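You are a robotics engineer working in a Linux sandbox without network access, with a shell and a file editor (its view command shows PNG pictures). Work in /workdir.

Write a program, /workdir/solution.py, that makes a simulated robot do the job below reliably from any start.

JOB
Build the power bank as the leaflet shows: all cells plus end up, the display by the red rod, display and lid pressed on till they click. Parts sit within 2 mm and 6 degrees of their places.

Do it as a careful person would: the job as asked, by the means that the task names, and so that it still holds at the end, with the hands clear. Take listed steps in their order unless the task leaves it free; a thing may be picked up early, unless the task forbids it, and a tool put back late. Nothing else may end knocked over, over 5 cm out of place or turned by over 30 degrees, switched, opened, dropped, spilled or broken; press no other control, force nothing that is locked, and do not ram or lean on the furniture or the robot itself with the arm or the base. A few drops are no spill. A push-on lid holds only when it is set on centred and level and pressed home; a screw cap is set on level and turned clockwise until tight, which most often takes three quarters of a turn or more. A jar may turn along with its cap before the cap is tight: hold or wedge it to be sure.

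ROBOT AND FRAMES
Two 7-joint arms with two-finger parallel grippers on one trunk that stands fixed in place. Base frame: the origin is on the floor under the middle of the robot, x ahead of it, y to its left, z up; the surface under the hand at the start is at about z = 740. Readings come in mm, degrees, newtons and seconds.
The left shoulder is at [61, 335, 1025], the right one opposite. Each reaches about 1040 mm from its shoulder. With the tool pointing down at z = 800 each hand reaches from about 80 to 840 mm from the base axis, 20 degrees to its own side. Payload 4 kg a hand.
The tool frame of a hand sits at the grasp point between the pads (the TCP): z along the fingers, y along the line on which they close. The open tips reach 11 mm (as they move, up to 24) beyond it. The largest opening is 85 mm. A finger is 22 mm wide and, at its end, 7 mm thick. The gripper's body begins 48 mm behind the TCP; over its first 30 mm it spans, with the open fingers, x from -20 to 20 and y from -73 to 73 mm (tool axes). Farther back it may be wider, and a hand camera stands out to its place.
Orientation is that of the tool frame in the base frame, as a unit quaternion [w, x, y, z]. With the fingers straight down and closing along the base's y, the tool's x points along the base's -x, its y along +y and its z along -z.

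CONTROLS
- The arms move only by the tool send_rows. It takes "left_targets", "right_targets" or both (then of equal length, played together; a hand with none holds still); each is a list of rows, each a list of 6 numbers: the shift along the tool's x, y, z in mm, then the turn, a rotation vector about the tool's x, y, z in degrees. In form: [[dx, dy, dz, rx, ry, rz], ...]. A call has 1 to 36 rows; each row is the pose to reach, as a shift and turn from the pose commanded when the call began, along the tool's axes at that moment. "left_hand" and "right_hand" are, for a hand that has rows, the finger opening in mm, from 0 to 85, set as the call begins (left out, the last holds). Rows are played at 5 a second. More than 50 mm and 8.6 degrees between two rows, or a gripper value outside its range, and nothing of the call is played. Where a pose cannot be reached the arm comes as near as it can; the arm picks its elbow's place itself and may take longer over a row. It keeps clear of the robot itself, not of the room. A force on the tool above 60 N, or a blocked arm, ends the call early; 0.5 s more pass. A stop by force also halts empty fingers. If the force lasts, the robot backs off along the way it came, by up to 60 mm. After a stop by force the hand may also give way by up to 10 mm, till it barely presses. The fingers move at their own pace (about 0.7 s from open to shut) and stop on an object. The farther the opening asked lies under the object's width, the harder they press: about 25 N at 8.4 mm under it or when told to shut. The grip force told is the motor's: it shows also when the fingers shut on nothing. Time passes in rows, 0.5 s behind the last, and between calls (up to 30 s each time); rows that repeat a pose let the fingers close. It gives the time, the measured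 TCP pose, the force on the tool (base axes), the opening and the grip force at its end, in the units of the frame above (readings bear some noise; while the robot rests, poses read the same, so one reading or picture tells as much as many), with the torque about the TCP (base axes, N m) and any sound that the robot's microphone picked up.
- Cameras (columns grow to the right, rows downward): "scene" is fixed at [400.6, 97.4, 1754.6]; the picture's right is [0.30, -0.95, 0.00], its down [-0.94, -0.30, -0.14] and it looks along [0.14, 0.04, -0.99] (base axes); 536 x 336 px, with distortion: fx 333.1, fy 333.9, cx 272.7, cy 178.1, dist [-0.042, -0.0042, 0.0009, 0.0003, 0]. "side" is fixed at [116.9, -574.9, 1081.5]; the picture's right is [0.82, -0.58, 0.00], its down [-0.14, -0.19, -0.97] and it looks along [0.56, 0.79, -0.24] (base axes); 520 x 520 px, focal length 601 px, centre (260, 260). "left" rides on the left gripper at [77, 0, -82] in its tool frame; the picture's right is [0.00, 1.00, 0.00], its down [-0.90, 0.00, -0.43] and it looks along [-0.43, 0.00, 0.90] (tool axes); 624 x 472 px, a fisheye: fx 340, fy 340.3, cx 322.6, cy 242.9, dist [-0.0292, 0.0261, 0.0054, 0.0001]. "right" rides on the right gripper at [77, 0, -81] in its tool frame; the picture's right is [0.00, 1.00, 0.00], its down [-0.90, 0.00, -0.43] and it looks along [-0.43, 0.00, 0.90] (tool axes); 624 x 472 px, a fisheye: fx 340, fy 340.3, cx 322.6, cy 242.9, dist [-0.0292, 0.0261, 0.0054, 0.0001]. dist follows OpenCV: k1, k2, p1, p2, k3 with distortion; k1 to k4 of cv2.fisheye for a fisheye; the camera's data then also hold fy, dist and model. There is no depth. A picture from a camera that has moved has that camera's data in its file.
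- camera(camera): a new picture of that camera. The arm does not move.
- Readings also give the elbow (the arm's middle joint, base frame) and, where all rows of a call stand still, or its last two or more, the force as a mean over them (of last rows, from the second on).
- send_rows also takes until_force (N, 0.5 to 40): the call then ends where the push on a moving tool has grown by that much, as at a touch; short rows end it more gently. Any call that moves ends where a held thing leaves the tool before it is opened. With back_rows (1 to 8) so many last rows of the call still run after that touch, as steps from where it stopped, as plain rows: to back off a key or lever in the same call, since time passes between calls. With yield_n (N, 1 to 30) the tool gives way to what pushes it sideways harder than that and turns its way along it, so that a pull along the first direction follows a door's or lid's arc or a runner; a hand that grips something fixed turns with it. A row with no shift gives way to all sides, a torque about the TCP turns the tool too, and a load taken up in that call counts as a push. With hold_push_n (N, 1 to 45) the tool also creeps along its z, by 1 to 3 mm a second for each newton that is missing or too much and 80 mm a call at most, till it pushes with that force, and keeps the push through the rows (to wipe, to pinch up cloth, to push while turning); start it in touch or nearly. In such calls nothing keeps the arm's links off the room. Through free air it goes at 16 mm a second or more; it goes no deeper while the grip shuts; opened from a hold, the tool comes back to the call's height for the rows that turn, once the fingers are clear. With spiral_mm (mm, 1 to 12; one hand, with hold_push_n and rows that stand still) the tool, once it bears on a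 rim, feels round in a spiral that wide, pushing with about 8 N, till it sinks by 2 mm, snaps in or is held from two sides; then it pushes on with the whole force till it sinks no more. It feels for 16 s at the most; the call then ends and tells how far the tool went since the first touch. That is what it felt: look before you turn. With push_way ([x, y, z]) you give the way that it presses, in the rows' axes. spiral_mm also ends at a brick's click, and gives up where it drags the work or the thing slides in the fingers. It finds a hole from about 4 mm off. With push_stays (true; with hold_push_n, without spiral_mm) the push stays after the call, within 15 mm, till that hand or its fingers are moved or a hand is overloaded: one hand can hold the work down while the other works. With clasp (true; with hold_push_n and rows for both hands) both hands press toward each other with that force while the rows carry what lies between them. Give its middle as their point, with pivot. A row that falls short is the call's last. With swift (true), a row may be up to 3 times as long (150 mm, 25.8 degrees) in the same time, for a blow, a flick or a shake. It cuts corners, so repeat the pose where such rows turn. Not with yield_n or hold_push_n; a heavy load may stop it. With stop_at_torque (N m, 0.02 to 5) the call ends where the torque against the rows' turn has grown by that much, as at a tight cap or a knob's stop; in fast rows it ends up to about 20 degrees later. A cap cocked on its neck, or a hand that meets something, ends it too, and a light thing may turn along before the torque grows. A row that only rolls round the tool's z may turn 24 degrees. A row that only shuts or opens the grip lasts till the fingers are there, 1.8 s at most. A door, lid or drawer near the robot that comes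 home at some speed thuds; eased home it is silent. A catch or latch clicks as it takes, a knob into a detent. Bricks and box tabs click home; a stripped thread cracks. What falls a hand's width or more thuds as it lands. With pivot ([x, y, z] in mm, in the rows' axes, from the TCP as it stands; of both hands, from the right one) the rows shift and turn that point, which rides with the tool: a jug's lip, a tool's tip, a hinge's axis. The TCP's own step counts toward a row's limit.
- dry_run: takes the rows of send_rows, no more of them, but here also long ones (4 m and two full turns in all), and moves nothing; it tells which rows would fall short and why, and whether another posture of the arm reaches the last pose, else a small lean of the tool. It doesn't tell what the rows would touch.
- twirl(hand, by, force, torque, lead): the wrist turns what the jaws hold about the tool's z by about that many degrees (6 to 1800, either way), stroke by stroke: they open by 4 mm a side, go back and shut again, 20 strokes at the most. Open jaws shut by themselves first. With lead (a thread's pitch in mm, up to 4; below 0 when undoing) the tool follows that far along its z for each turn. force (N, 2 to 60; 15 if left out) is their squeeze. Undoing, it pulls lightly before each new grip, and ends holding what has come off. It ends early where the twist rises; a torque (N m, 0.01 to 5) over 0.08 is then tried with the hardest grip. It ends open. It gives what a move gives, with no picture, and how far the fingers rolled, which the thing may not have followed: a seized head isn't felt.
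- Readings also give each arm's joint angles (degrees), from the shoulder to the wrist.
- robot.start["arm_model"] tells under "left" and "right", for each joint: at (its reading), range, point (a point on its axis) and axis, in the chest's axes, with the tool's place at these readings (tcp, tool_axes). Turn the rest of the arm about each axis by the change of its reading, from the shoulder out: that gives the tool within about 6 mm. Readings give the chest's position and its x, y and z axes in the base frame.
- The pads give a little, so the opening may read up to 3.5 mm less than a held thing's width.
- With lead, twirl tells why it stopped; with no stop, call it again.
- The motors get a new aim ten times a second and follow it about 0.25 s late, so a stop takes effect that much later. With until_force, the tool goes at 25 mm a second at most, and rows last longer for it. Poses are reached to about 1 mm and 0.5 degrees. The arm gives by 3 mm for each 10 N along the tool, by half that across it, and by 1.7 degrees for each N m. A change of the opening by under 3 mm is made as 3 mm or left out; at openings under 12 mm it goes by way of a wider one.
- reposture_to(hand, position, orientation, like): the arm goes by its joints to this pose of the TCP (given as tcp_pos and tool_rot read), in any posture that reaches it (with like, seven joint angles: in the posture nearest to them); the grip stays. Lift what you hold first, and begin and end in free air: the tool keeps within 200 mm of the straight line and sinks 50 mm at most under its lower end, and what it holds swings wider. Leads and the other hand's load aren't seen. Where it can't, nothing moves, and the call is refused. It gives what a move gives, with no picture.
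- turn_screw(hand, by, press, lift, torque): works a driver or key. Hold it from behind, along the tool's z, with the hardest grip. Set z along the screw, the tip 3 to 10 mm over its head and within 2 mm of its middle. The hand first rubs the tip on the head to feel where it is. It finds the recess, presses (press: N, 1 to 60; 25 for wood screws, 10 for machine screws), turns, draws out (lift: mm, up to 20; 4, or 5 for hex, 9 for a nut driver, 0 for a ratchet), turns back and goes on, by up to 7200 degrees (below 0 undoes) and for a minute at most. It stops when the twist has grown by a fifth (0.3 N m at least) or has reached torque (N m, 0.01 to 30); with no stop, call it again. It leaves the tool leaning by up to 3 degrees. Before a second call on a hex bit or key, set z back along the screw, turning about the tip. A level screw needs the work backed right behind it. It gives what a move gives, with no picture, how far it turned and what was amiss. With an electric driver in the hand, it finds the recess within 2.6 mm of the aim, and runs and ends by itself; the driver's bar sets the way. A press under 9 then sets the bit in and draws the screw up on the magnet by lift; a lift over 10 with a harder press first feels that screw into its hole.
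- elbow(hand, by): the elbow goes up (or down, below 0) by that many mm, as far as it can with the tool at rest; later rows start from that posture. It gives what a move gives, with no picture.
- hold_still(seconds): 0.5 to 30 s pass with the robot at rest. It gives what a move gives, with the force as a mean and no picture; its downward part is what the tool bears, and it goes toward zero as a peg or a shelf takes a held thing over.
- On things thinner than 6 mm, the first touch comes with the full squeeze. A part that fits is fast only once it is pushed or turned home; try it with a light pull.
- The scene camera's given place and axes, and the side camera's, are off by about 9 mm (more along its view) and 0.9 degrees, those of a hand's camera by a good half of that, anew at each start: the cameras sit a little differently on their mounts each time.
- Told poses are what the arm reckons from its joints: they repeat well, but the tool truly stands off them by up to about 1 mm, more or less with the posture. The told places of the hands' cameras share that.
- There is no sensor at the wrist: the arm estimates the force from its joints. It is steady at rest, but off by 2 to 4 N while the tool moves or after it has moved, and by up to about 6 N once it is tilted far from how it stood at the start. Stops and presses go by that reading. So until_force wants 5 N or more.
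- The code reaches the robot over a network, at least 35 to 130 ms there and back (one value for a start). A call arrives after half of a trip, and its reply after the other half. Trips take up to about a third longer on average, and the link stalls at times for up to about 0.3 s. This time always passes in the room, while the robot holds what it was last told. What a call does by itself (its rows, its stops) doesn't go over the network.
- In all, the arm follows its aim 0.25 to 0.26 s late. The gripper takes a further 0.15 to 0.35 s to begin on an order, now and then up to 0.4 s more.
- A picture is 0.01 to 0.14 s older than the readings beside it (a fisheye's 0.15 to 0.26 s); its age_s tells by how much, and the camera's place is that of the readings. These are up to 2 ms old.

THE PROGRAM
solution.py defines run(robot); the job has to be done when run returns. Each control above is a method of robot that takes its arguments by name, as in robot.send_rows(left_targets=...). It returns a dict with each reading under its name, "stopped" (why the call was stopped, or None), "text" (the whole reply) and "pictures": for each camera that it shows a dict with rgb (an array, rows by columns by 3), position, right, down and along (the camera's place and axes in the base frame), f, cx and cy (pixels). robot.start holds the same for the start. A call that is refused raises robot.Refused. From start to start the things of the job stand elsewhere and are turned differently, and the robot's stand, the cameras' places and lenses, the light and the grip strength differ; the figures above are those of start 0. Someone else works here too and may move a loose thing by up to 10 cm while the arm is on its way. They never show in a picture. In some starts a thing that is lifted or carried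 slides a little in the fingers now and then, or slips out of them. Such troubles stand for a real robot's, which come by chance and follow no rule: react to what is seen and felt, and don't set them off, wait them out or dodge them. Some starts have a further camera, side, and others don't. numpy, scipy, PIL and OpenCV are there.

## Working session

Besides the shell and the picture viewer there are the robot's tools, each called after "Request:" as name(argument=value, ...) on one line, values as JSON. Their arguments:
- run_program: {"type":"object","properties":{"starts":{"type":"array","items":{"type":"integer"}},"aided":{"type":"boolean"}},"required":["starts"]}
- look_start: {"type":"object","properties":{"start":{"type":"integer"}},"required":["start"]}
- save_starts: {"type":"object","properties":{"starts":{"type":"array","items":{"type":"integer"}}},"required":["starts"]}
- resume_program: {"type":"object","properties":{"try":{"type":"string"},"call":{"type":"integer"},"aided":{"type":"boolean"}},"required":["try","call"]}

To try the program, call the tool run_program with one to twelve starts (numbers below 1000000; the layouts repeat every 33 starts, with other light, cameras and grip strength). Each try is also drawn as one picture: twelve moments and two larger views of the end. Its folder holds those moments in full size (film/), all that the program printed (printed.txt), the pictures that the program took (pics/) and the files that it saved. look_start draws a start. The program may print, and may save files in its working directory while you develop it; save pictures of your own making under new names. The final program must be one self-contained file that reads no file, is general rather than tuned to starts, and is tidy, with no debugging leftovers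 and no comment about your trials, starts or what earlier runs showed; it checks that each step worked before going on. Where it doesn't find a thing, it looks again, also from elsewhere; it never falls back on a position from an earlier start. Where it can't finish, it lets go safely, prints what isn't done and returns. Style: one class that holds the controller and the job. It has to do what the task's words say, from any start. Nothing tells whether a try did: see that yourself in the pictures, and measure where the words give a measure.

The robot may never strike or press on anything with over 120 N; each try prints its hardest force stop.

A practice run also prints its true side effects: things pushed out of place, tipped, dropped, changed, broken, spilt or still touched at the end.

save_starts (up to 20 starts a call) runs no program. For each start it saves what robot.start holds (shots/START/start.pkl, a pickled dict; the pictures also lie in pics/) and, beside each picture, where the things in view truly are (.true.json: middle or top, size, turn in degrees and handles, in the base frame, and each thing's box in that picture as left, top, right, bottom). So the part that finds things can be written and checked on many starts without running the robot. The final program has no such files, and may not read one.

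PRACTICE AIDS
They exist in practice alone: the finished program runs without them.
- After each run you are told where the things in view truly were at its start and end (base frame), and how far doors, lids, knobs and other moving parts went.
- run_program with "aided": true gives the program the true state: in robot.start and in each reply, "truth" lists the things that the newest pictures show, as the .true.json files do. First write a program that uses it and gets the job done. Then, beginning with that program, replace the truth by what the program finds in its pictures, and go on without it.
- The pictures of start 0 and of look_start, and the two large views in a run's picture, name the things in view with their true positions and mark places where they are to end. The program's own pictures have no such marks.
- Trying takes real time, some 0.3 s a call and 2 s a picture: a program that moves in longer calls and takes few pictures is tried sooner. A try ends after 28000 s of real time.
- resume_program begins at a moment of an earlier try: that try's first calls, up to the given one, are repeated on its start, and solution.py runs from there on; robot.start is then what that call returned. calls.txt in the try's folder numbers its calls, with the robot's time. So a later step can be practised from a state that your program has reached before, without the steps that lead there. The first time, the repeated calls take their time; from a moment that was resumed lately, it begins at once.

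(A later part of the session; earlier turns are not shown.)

View /workdir/view/a.png

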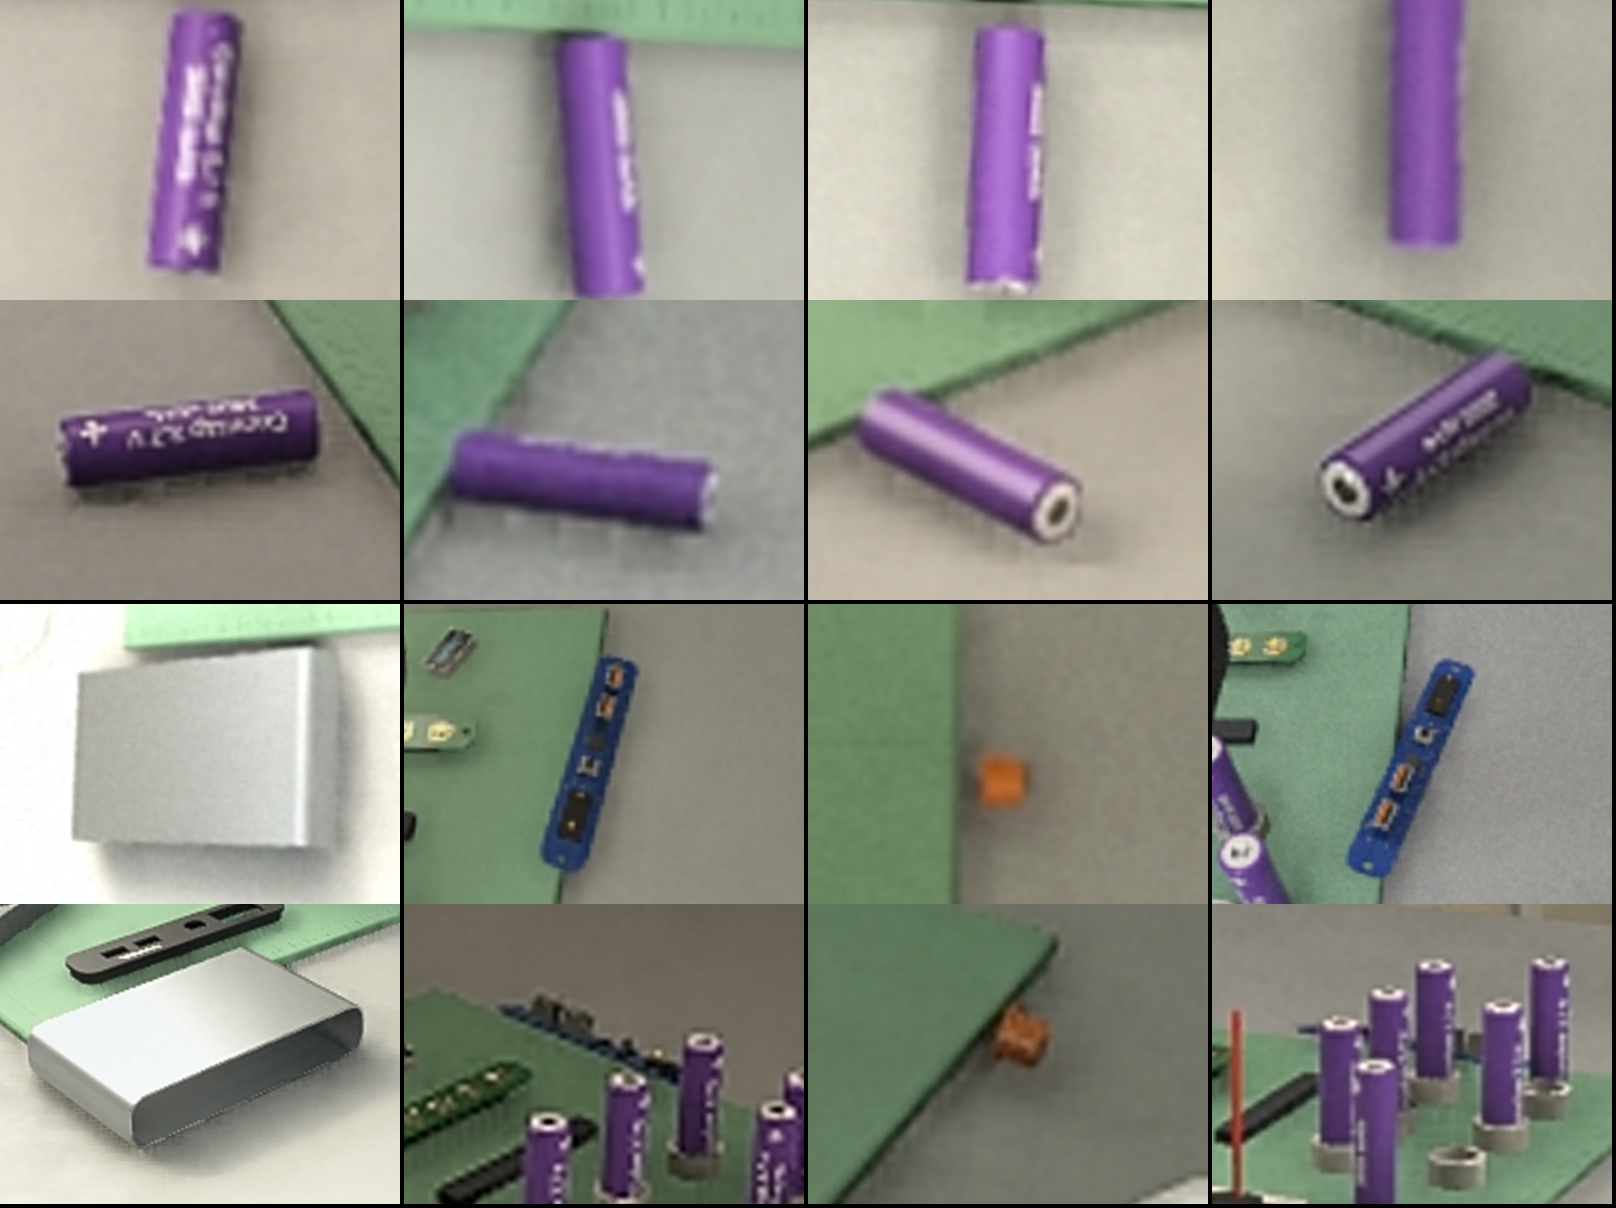

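```bash
cd /workdir; ls; ls tools runs; wc -l tools/*.py; cat tools/base.py; cat tools/cam.py
```

```text
pics
runs
shots
solution.py
start0
tools
view
runs:
004_start0
005_start0
006_start0
007_start0
007_start1
007_start7

tools:
base.py
cam.py
efit.py
ex1.py
ex2.py
ex3.py
ex4.py
kin.py
lay.py
lay2.py
leaf.py
m_cal.py
m_jig.py
m_ortho.py
m_parts.py
m_res.py
mont.py
mounts.pkl
   37 tools/base.py
   42 tools/cam.py
  138 tools/efit.py
   15 tools/ex1.py
   35 tools/ex2.py
   34 tools/ex3.py
   22 tools/ex4.py
   13 tools/kin.py
   12 tools/lay.py
   12 tools/lay2.py
    8 tools/leaf.py
   23 tools/m_cal.py
   18 tools/m_jig.py
   16 tools/m_ortho.py
   23 tools/m_parts.py
   11 tools/m_res.py
   26 tools/mont.py
  485 total
import numpy as np, cv2, pickle
from scipy.spatial.transform import Rotation as Rot
np.set_printoptions(precision=2,suppress=True,linewidth=170)
DOWN=np.array([[-1.,0,0],[0,1,0],[0,0,-1]])
def rz(a): return Rot.from_euler('z',a,degrees=True).as_matrix()
def ry(a): return Rot.from_euler('y',a,degrees=True).as_matrix()
def rx(a): return Rot.from_euler('x',a,degrees=True).as_matrix()
def qmat(q): return Rot.from_quat([q[1],q[2],q[3],q[0]]).as_matrix()
def axes_(yaw,tilt=0,roll=0): return rz(yaw)@ry(-tilt)@rx(roll)@DOWN
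def yawof(R): return np.degrees(np.arctan2(-R[0,1],R[1,1]))
class B:
    def __init__(s,robot):
        s.r=robot; s.last=robot.start; s.aim={h:s.pose(h) for h in('left','right')}
    def pose(s,h): return np.array(s.last[h+'_tcp_pos'],float),qmat(s.last[h+'_tool_rot'])
    def go(s,h,p,R=None,hand=None,step=45,turn=None,rest=2,**kw):
        p=np.array(p,float);p0,R0=s.aim[h];R=R0 if R is None else R
        y0,y1=yawof(R0),yawof(R)
        dy=(y1-y0+180)%360-180 if turn is None else turn
        S0,S1=rz(-y0)@R0,rz(-y1)@R;sw=Rot.from_matrix(S1@S0.T).as_rotvec()
        n=int(max(1,np.ceil(np.linalg.norm(p-p0)/step),np.ceil(np.hypot(dy,np.degrees(np.linalg.norm(sw)))/8)))
        path=[(p0+(p-p0)*t,rz(y0+dy*t)@Rot.from_rotvec(sw*t).as_matrix()@S0) for t in np.arange(1,n+1)/n]+[(p,R)]*rest
        while path:
            part,path=path[:20],path[20:];p0,R0=s.aim[h]
            rows=[[float(x) for x in np.r_[R0.T@(a-p0),Rot.from_matrix(R0.T@b).as_rotvec(degrees=True)]] for a,b in part]
            a={h+'_targets':rows}
            if hand is not None: a[h+'_hand']=hand
            s.last=s.r.send_rows(**a,**kw);s.aim[h]=part[-1]
            if s.last['stopped']: s.aim[h]=s.pose(h);break
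        p1,R1=s.pose(h)
        print(h,'->',p,'err',p1-p,Rot.from_matrix(R1@R.T).as_rotvec(degrees=True),s.last['stopped'],s.last[h+'_joint angles'],s.last[h+'_wrist_force'],s.last[h+'_opening'])
        if np.linalg.norm(p1-p)>2.5: s.aim[h]=(p1,R1)
        return s.last
    def snap(s,c,name):
        s.last=s.r.hold_still(seconds=0.5)
        o=s.r.camera(camera=c)
        pickle.dump(dict(pic=o['pictures'][c],cam=c,truth=o.get('truth'),read={k:v for k,v in s.last.items() if k not in('pictures',)}),open(f'{name}.pkl','wb'))
        return o
import numpy as np, cv2
def axes(p): 
    R=np.array([p['right'],p['down'],p['along']],float)
    u,_,vt=np.linalg.svd(R); return u@vt
def project(p,X):
    X=np.asarray(X,float); c=(X-np.array(p['position']))@axes(p).T
    f=p['f'];fy=p.get('fy',f)
    if p.get('model')=='fisheye':
        r=np.hypot(c[...,0],c[...,1])+1e-9; th=np.arctan2(r,c[...,2]);k=p['dist'];t2=th*th
        td=th*(1+t2*(k[0]+t2*(k[1]+t2*(k[2]+t2*k[3]))))
        x=c[...,0]/r*td;y=c[...,1]/r*td
    else:
        x=c[...,0]/c[...,2];y=c[...,1]/c[...,2]
        if 'dist' in p:
            k1,k2,p1,p2,k3=p['dist'];r2=x*x+y*y;g=1+r2*(k1+r2*(k2+r2*k3))
            x,y=x*g+2*p1*x*y+p2*(r2+2*x*x),y*g+p1*(r2+2*y*y)+2*p2*x*y
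    return np.stack([f*x+p['cx'],fy*y+p['cy']],-1)
def ray(p,uv):
    uv=np.asarray(uv,float);f=p['f'];fy=p.get('fy',f)
    x=(uv[...,0]-p['cx'])/f;y=(uv[...,1]-p['cy'])/fy
    if p.get('model')=='fisheye':
        td=np.hypot(x,y)+1e-12;th=td.copy();k=p['dist']
        for _ in range(12):
            t2=th*th;th=td/(1+t2*(k[0]+t2*(k[1]+t2*(k[2]+t2*k[3]))))
        c=np.stack([x/td*np.sin(th),y/td*np.sin(th),np.cos(th)],-1)
    else:
        x0,y0=x.copy(),y.copy()
        if 'dist' in p:
            k1,k2,p1,p2,k3=p['dist']
            for _ in range(10):
                r2=x*x+y*y;g=1+r2*(k1+r2*(k2+r2*k3))
                x,y=(x0-2*p1*x*y-p2*(r2+2*x*x))/g,(y0-p1*(r2+2*y*y)-2*p2*x*y)/g
        c=np.stack([x,y,np.ones_like(x)],-1);c/=np.linalg.norm(c,axis=-1,keepdims=True)
    return c@axes(p)
def onplane(p,uv,z):
    d=ray(p,uv);o=np.array(p['position'],float)
    return o+d*((z-o[2])/d[...,2])[...,None]
def tri(obs):
    A=np.zeros((3,3));b=np.zeros(3)
    for p,uv in obs:
        d=ray(p,np.array(uv,float));M=np.eye(3)-np.outer(d,d);A+=M;b+=M@np.array(p['position'])
    return np.linalg.solve(A,b)
```

```bash
cd /workdir; cat tools/efit.py; cat tools/m_cal.py; cat tools/kin.py; cat tools/lay2.py
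```

```text
"""offline edge fitting with free dimensions"""
import sys,pickle,glob;sys.path.insert(0,'/workdir/tools')
import numpy as np, cv2
from scipy.spatial.transform import Rotation as Rot
from base import qmat,rz,ry,rx
from mont import grid,gam
np.set_printoptions(precision=2,suppress=True,linewidth=170)
def T(R=None,p=(0,0,0)):
    M=np.eye(4);M[:3,3]=p
    if R is not None: M[:3,:3]=R
    return M
def twist(v): return T(Rot.from_rotvec(np.radians(v[3:6])).as_matrix(),v[:3])
def ap(M,X): return X@M[:3,:3].T+M[:3,3]
inv=np.linalg.inv
a=np.radians(25.5)
NOM=T(np.array([[0,1,0],[-np.cos(a),0,-np.sin(a)],[-np.sin(a),0,np.cos(a)]]).T,(77,0,-81.5))
def view(f):
    d=pickle.load(open(f,'rb'));p=d['pic'];r=d['read']
    h=d.get('cam') or ('left' if np.linalg.norm(p['position']-r['left_tcp_pos'])<130 else 'right')
    u,_,vt=np.linalg.svd(np.array([p['right'],p['down'],p['along']]).T);Rc=u@vt
    tool=T(Rc@NOM[:3,:3].T,r[h+'_tcp_pos'])
    return dict(img=cv2.GaussianBlur(p['rgb'].astype(np.float32),(0,0),0.6),rgb=p['rgb'],tool=tool,h=h,K=np.r_[p['f'],p['fy'],p['cx'],p['cy'],p['dist']],open=r[h+'_opening'],campos=p['position'],name=f,Rq=qmat(r[h+'_tool_rot']))
def proj(K,c):
    r=np.hypot(c[:,0],c[:,1])+1e-9;th=np.arctan2(r,c[:,2]);t2=th*th
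    s=th*(1+t2*(K[4]+t2*(K[5]+t2*(K[6]+t2*K[7]))))/r
    return np.c_[K[0]*c[:,0]*s+K[2],K[1]*c[:,1]*s+K[3]]
def outline(hx,hy,r,cnt):
    nx,ny,nc=cnt;P=[];N=[]
    for sx,sy,a0 in((1,1,0),(-1,1,90),(-1,-1,180),(1,-1,270)):
        a=np.radians(a0+90*(np.arange(nc)+.5)/nc);n=np.c_[np.cos(a),np.sin(a)]
        P.append(np.array([sx*(hx-r),sy*(hy-r)])+r*n);N.append(n)
        m=nx if a0 in(0,180) else ny
        t=1-2*(np.arange(m)+.5)/max(m,1)
        if a0==0: P.append(np.c_[t*(hx-r),np.full(m,hy)]);N.append(np.tile([0,1.],(m,1)))
        if a0==90: P.append(np.c_[np.full(m,-hx),t*(hy-r)]);N.append(np.tile([-1,0.],(m,1)))
        if a0==180: P.append(np.c_[-t*(hx-r),np.full(m,-hy)]);N.append(np.tile([0,-1.],(m,1)))
        if a0==270: P.append(np.c_[np.full(m,hx),-t*(hy-r)]);N.append(np.tile([1,0.],(m,1)))
    return np.vstack(P),np.vstack(N)
def counts(pr,sp=1.5):
    cx,cy,hx,hy,r,z0,z1,mode=pr
    return int(2*max(hx-r,0)/sp),int(2*max(hy-r,0)/sp),max(2,int(np.ceil(r*np.pi/2/sp*1.3))),int((z1-z0)/sp)
def edges(shape,eye,cnts,sel=None):
    """mode letters: t top outline, b bottom outline, s silhouette, h hole (top only), o occludes"""
    X=[];D=[];V=[];I=[]
    for k,(pr,cn) in enumerate(zip(shape,cnts)):
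        cx,cy,hx,hy,r,z0,z1,mode=pr
        P,N=outline(hx,hy,r,cn[:3]);P=P+[cx,cy];side=np.sum(N*(eye[:2]-P),1)>0
        tan=np.c_[-N[:,1],N[:,0],np.zeros(len(N))]
        if 't' in mode: X.append(np.c_[P,np.full(len(P),z1)]);D.append(tan);V.append((side&('h' not in mode))|(eye[2]>z1));I.append(np.full(len(P),k))
        if 'b' in mode: X.append(np.c_[P,np.full(len(P),z0)]);D.append(tan);V.append((side&('h' not in mode))|(eye[2]<z0));I.append(np.full(len(P),k))
        if 's' in mode:
            z=z0+(z1-z0)*(np.arange(cn[3])+.5)/max(cn[3],1)
            for sx in(1,-1):
              for sy in(1,-1):
                c=np.array([cx+sx*(hx-r),cy+sy*(hy-r)]);v=eye[:2]-c;d=np.linalg.norm(v)
                for sg in(1,-1):
                    an=np.arctan2(v[1],v[0])+sg*np.arccos(min(r/d,1));n=np.array([np.cos(an),np.sin(an)])
                    X.append(np.c_[np.tile(c+r*n,(len(z),1)),z]);D.append(np.tile([0,0,1.],(len(z),1)));V.append(np.full(len(z),n[0]*sx>0 and n[1]*sy>0 and d>r));I.append(np.full(len(z),k))
    X,D,V,I=np.vstack(X),np.vstack(D),np.concatenate(V),np.concatenate(I)
    if sel is not None: return X[sel]
    for k,pr in enumerate(shape):
        if 'o' in pr[7]:
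            cx,cy,hx,hy,r,z0,z1,_=pr
            V&=(I==k)|~hits(X,eye,np.array([cx-hx,cy-hy,z0])+.15,np.array([cx+hx,cy+hy,z1])-.15)
    return X,D,V,I
def hits(X,eye,lo,hi):
    d=eye-X;d=np.where(np.abs(d)<1e-9,1e-9,d);a=(lo-X)/d;b=(hi-X)/d
    t0=np.minimum(a,b).max(1);t1=np.maximum(a,b).min(1)
    return (t0<t1)&(t1>0)&(t0<1)
def fingers_block(v,Xt,eye):
    o=v['open']/2;m=np.zeros(len(Xt),bool)
    tip=np.interp(v['open'],[0,25,50,85],[24,23.6,21,11])
    for s in(1,-1):
        for lo,hi in(((-12.5,o-1,-25),(12.5,o+10,tip+1.5)),((-21,o,-75),(21,o+36,tip-34))):
            lo=np.array(lo,float);hi=np.array(hi,float)
            if s<0: lo[1],hi[1]=-hi[1],-lo[1]
            m|=hits(Xt,eye,lo,hi)
    return m|hits(Xt,eye,np.array([-38,-60,-140.]),np.array([22,60,-46.]))
def measure(img,uv,n,rng):
    s=np.arange(-rng-1,rng+1.01,0.5,dtype=np.float32);t=np.c_[-n[:,1],n[:,0]]
    prof=0
    for o in(-1,0,1):
        q=(uv+o*t)[:,None,:]+s[None,:,None]*n[:,None,:];q=q.astype(np.float32)
        prof=prof+cv2.remap(img,q[...,0],q[...,1],cv2.INTER_CUBIC,borderMode=cv2.BORDER_REPLICATE)/3
    g=np.linalg.norm(prof[:,2:]-prof[:,:-2],axis=2);s=s[1:-1]
    pk=(g[:,1:-1]>=g[:,:-2])&(g[:,1:-1]>g[:,2:])
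    sc=pk*np.sqrt(g[:,1:-1])*np.exp(-.5*(s[1:-1]/(0.7*rng))**2);j=sc.argmax(1)+1;i=np.arange(len(j))
    a,b,c=g[i,j-1],g[i,j],g[i,j+1]
    off=s[j]+.5*np.clip(.5*(a-c)/np.minimum(a-2*b+c,-1e-6),-.5,.5)
    return off,np.where(sc.max(1)>0,b,0)
def solve(views,par,free,model,ranges=(10,8,6,4,3,2,2,2),prior={},verbose=True,fb=True):
    """model(par,view)->list of (shape, T_cam_from_body, block?), K"""
    keys=[(k,i) for k in free for i in range(np.size(par[k]))]
    par={k:np.array(v,float).ravel() for k,v in par.items()};p0={k:v.copy() for k,v in par.items()}
    cache={}
    for rng in ranges:
        J=[];R=[];W=[];info=[]
        for vi,v in enumerate(views):
            bodies,K,mount=model(par,v)
            for bi,(shape,M,blk) in enumerate(bodies):
                cn=cache.setdefault((vi,bi),[counts(p) for p in shape])
                X,D,V,I=edges(shape,inv(M)[:3,3],cn)
                c=ap(M,X);uv=proj(K,c);V&=(uv[:,0]>6)&(uv[:,0]<617)&(uv[:,1]>6)&(uv[:,1]<465)
                if blk and fb: V&=~fingers_block(v,ap(mount,c),mount[:3,3])
                sel=np.where(V)[0]
                if not len(sel): continue
                uv=uv[sel];t=proj(K,ap(M,X[sel]+.1*D[sel]))-uv;t/=np.linalg.norm(t,axis=1)[:,None];n=np.c_[t[:,1],-t[:,0]]
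                off,g=measure(v['img'],uv,n,rng);Jv=[]
                for k,i in keys:
                    q=dict(par);q[k]=par[k].copy();q[k][i]+=1e-3
                    b2,K2,_=model(q,v);s2,M2,_=b2[bi]
                    if s2==shape and np.array_equal(M2,M) and np.array_equal(K,K2): Jv.append(np.zeros(len(sel)));continue
                    X2=X[sel] if s2==shape else edges(s2,inv(M)[:3,3],cn,sel)
                    Jv.append(np.sum((proj(K2,ap(M2,X2))-uv)*n,1)/1e-3)
                J.append(np.array(Jv).T);R.append(off);W.append(np.clip(g/25,0,1)**2);info.append((vi,bi,uv,n,off,g,I[sel]))
        J,R,W=np.vstack(J),np.concatenate(R),np.concatenate(W);dx=np.zeros(len(keys))
        L=np.array([1/np.broadcast_to(prior.get(k,50.),par[k].shape)[i]**2 for k,i in keys]);cur=np.array([par[k][i]-p0[k][i] for k,i in keys])
        for sig in(rng/2,rng/3,rng/5,rng/6):
            w=W/(1+((R-J@dx)/sig)**2)**2
            H=J.T@(J*w[:,None])+np.diag(L);dx=np.linalg.solve(H,J.T@(w*R)-L*cur)
        for (k,i),d in zip(keys,dx): par[k][i]+=d
    if verbose:
        g=W>.5;print('n',len(R),'mad px',np.median(np.abs((R-J@dx)[g])).round(3),'inl',np.mean(np.abs(R[g])<.6).round(2))
        for k in free: print('  ',k,par[k])
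    return par,info
def draw(views,info,name,cols=3,sc=3,idx=None,size=520):
    ims=[]
    for vi,v in enumerate(views):
        if idx is not None and vi not in idx: continue
        rec=[r for r in info if r[0]==vi]
        if not rec: continue
        U=np.vstack([r[2] for r in rec]);lo=np.maximum(U.min(0)-12,0).astype(int);hi=(U.max(0)+12).astype(int)
        im=gam(v['rgb'][lo[1]:hi[1],lo[0]:hi[0]],.7);s=size/max(im.shape[:2]);im=cv2.resize(im,None,fx=s,fy=s,interpolation=cv2.INTER_CUBIC)
        for _,_,uv,n,off,g,_ in rec:
            for u,o,gg in zip(uv,off,g):
                q=(u-lo+.5)*s-.5;cv2.circle(im,(int(round(q[0])),int(round(q[1]))),1,(0,255,0) if abs(o)<.6 and gg>8 else (255,0,0),-1 if s>3 else 0)
        ims.append(im)
    grid(ims,cols,name)
from efit import *
import itertools
JIG=[(0,0,83,24.6,2.5,-10,0,'t'),(0,0,73.1,14.6,.2,-5,0,'th')]
def cal(V,cap,m0=None):
    B=T(rz(-90),[cap[0],cap[1],757])
    def model(p,v):
        m=NOM@twist(p['mount']);C=inv(v['tool']@m)
        return [(JIG,C@B@twist(p['jig']),1)],v['K'],m
    best=None
    for m in ([m0] if m0 is not None else [[a,b,0,0,0,0] for a in(-6,0,6) for b in(-6,0,6)]):
        par,info=solve(V,dict(mount=m,jig=np.zeros(6)),['mount','jig'],model,ranges=(8,6,4,3,2,2),prior=dict(jig=[2,2,2,.01,.01,1],mount=[9,9,9,1,1,1]),verbose=False)
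        s=np.mean(np.concatenate([(np.abs(r[4])<.6)&(r[5]>10) for r in info]))
        if best is None or s>best[0]: best=(s,par)
    return best
if __name__=='__main__':
  out={}
  for run,cap in(('007_start0',(570,130)),('007_start1',(570,130)),('007_start7',(620,130))):
    for h in 'LR':
        V=[view(f) for f in sorted(glob.glob(f'/workdir/runs/{run}/{h}*.pkl'))]
        s,p=cal(V,cap);print(run,h,round(s,2),p['mount'],p['jig']);out[run,h]=p['mount']
        for sub in ([[1,12,8,9],[1,12,8,9,4,5],[0,7,11]] if h=='L' else [[0,2,5,7],[0,4,7]]):
            s,q=cal([V[i] for i in sub],cap,p['mount']);print('    ',sub,q['mount']-p['mount'])
  pickle.dump(out,open('mounts.pkl','wb'))
import numpy as np
from scipy.spatial.transform import Rotation as Rot
class Arm:
    def __init__(s,m,chest):
        s.q0=np.radians(m['at']);s.P=np.array(m['point'])+chest;s.A=np.array(m['axis']);s.A/=np.linalg.norm(s.A,axis=1)[:,None]
        s.t=np.array(m['tcp'])+chest;u,_,v=np.linalg.svd(np.array(m['tool_axes']).T);s.R=u@v;s.lim=np.radians(m['range'])
    def fk(s,q):
        R=np.eye(3);t=np.zeros(3);P=[];A=[]
        Rs=Rot.from_rotvec(s.A*(q-s.q0)[:,None]).as_matrix()
        for i in range(7):
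            P.append(R@s.P[i]+t);A.append(R@s.A[i])
            t=t+R@(s.P[i]-Rs[i]@s.P[i]);R=R@Rs[i]
        return R@s.t+t,R@s.R,np.array(P),np.array(A)
import sys,pickle
sys.path.insert(0,'/workdir/tools')
from lay import things
for s in list(range(35))+[66]:
    T=things(s)
    b=[t for t in T if t['name']=='green job board'][0]
    c=[t for t in T if t['name']=='black end cap'][0]
    ox,oy=c['centre'][:2]
    def f(t): return f"({t['centre'][0]:.0f},{t['centre'][1]:.0f},{t['centre'][2]:.0f} y{t['yaw']:.0f}"+(f" T{t['tilt']}" if t['tilt'] else '')+")"
    nm={'aluminium sleeve':'SL','black port lid':'LID','blue control board':'BLU','charge display':'DSP','green spring board':'GRN','orange button':'BTN','tall grey cell holder':'GRY','white cell holder':'WHT'}
    print(s,'cap',f(c),' '.join(nm[t['name']]+f(t) for t in T if t['name'] in nm))
    print('      cells',' '.join(f(t) for t in T if t['name']=='purple cell'), [t['name'] for t in T if t['name'] not in nm and t['name'] not in('purple cell','green job board','black end cap')])
```

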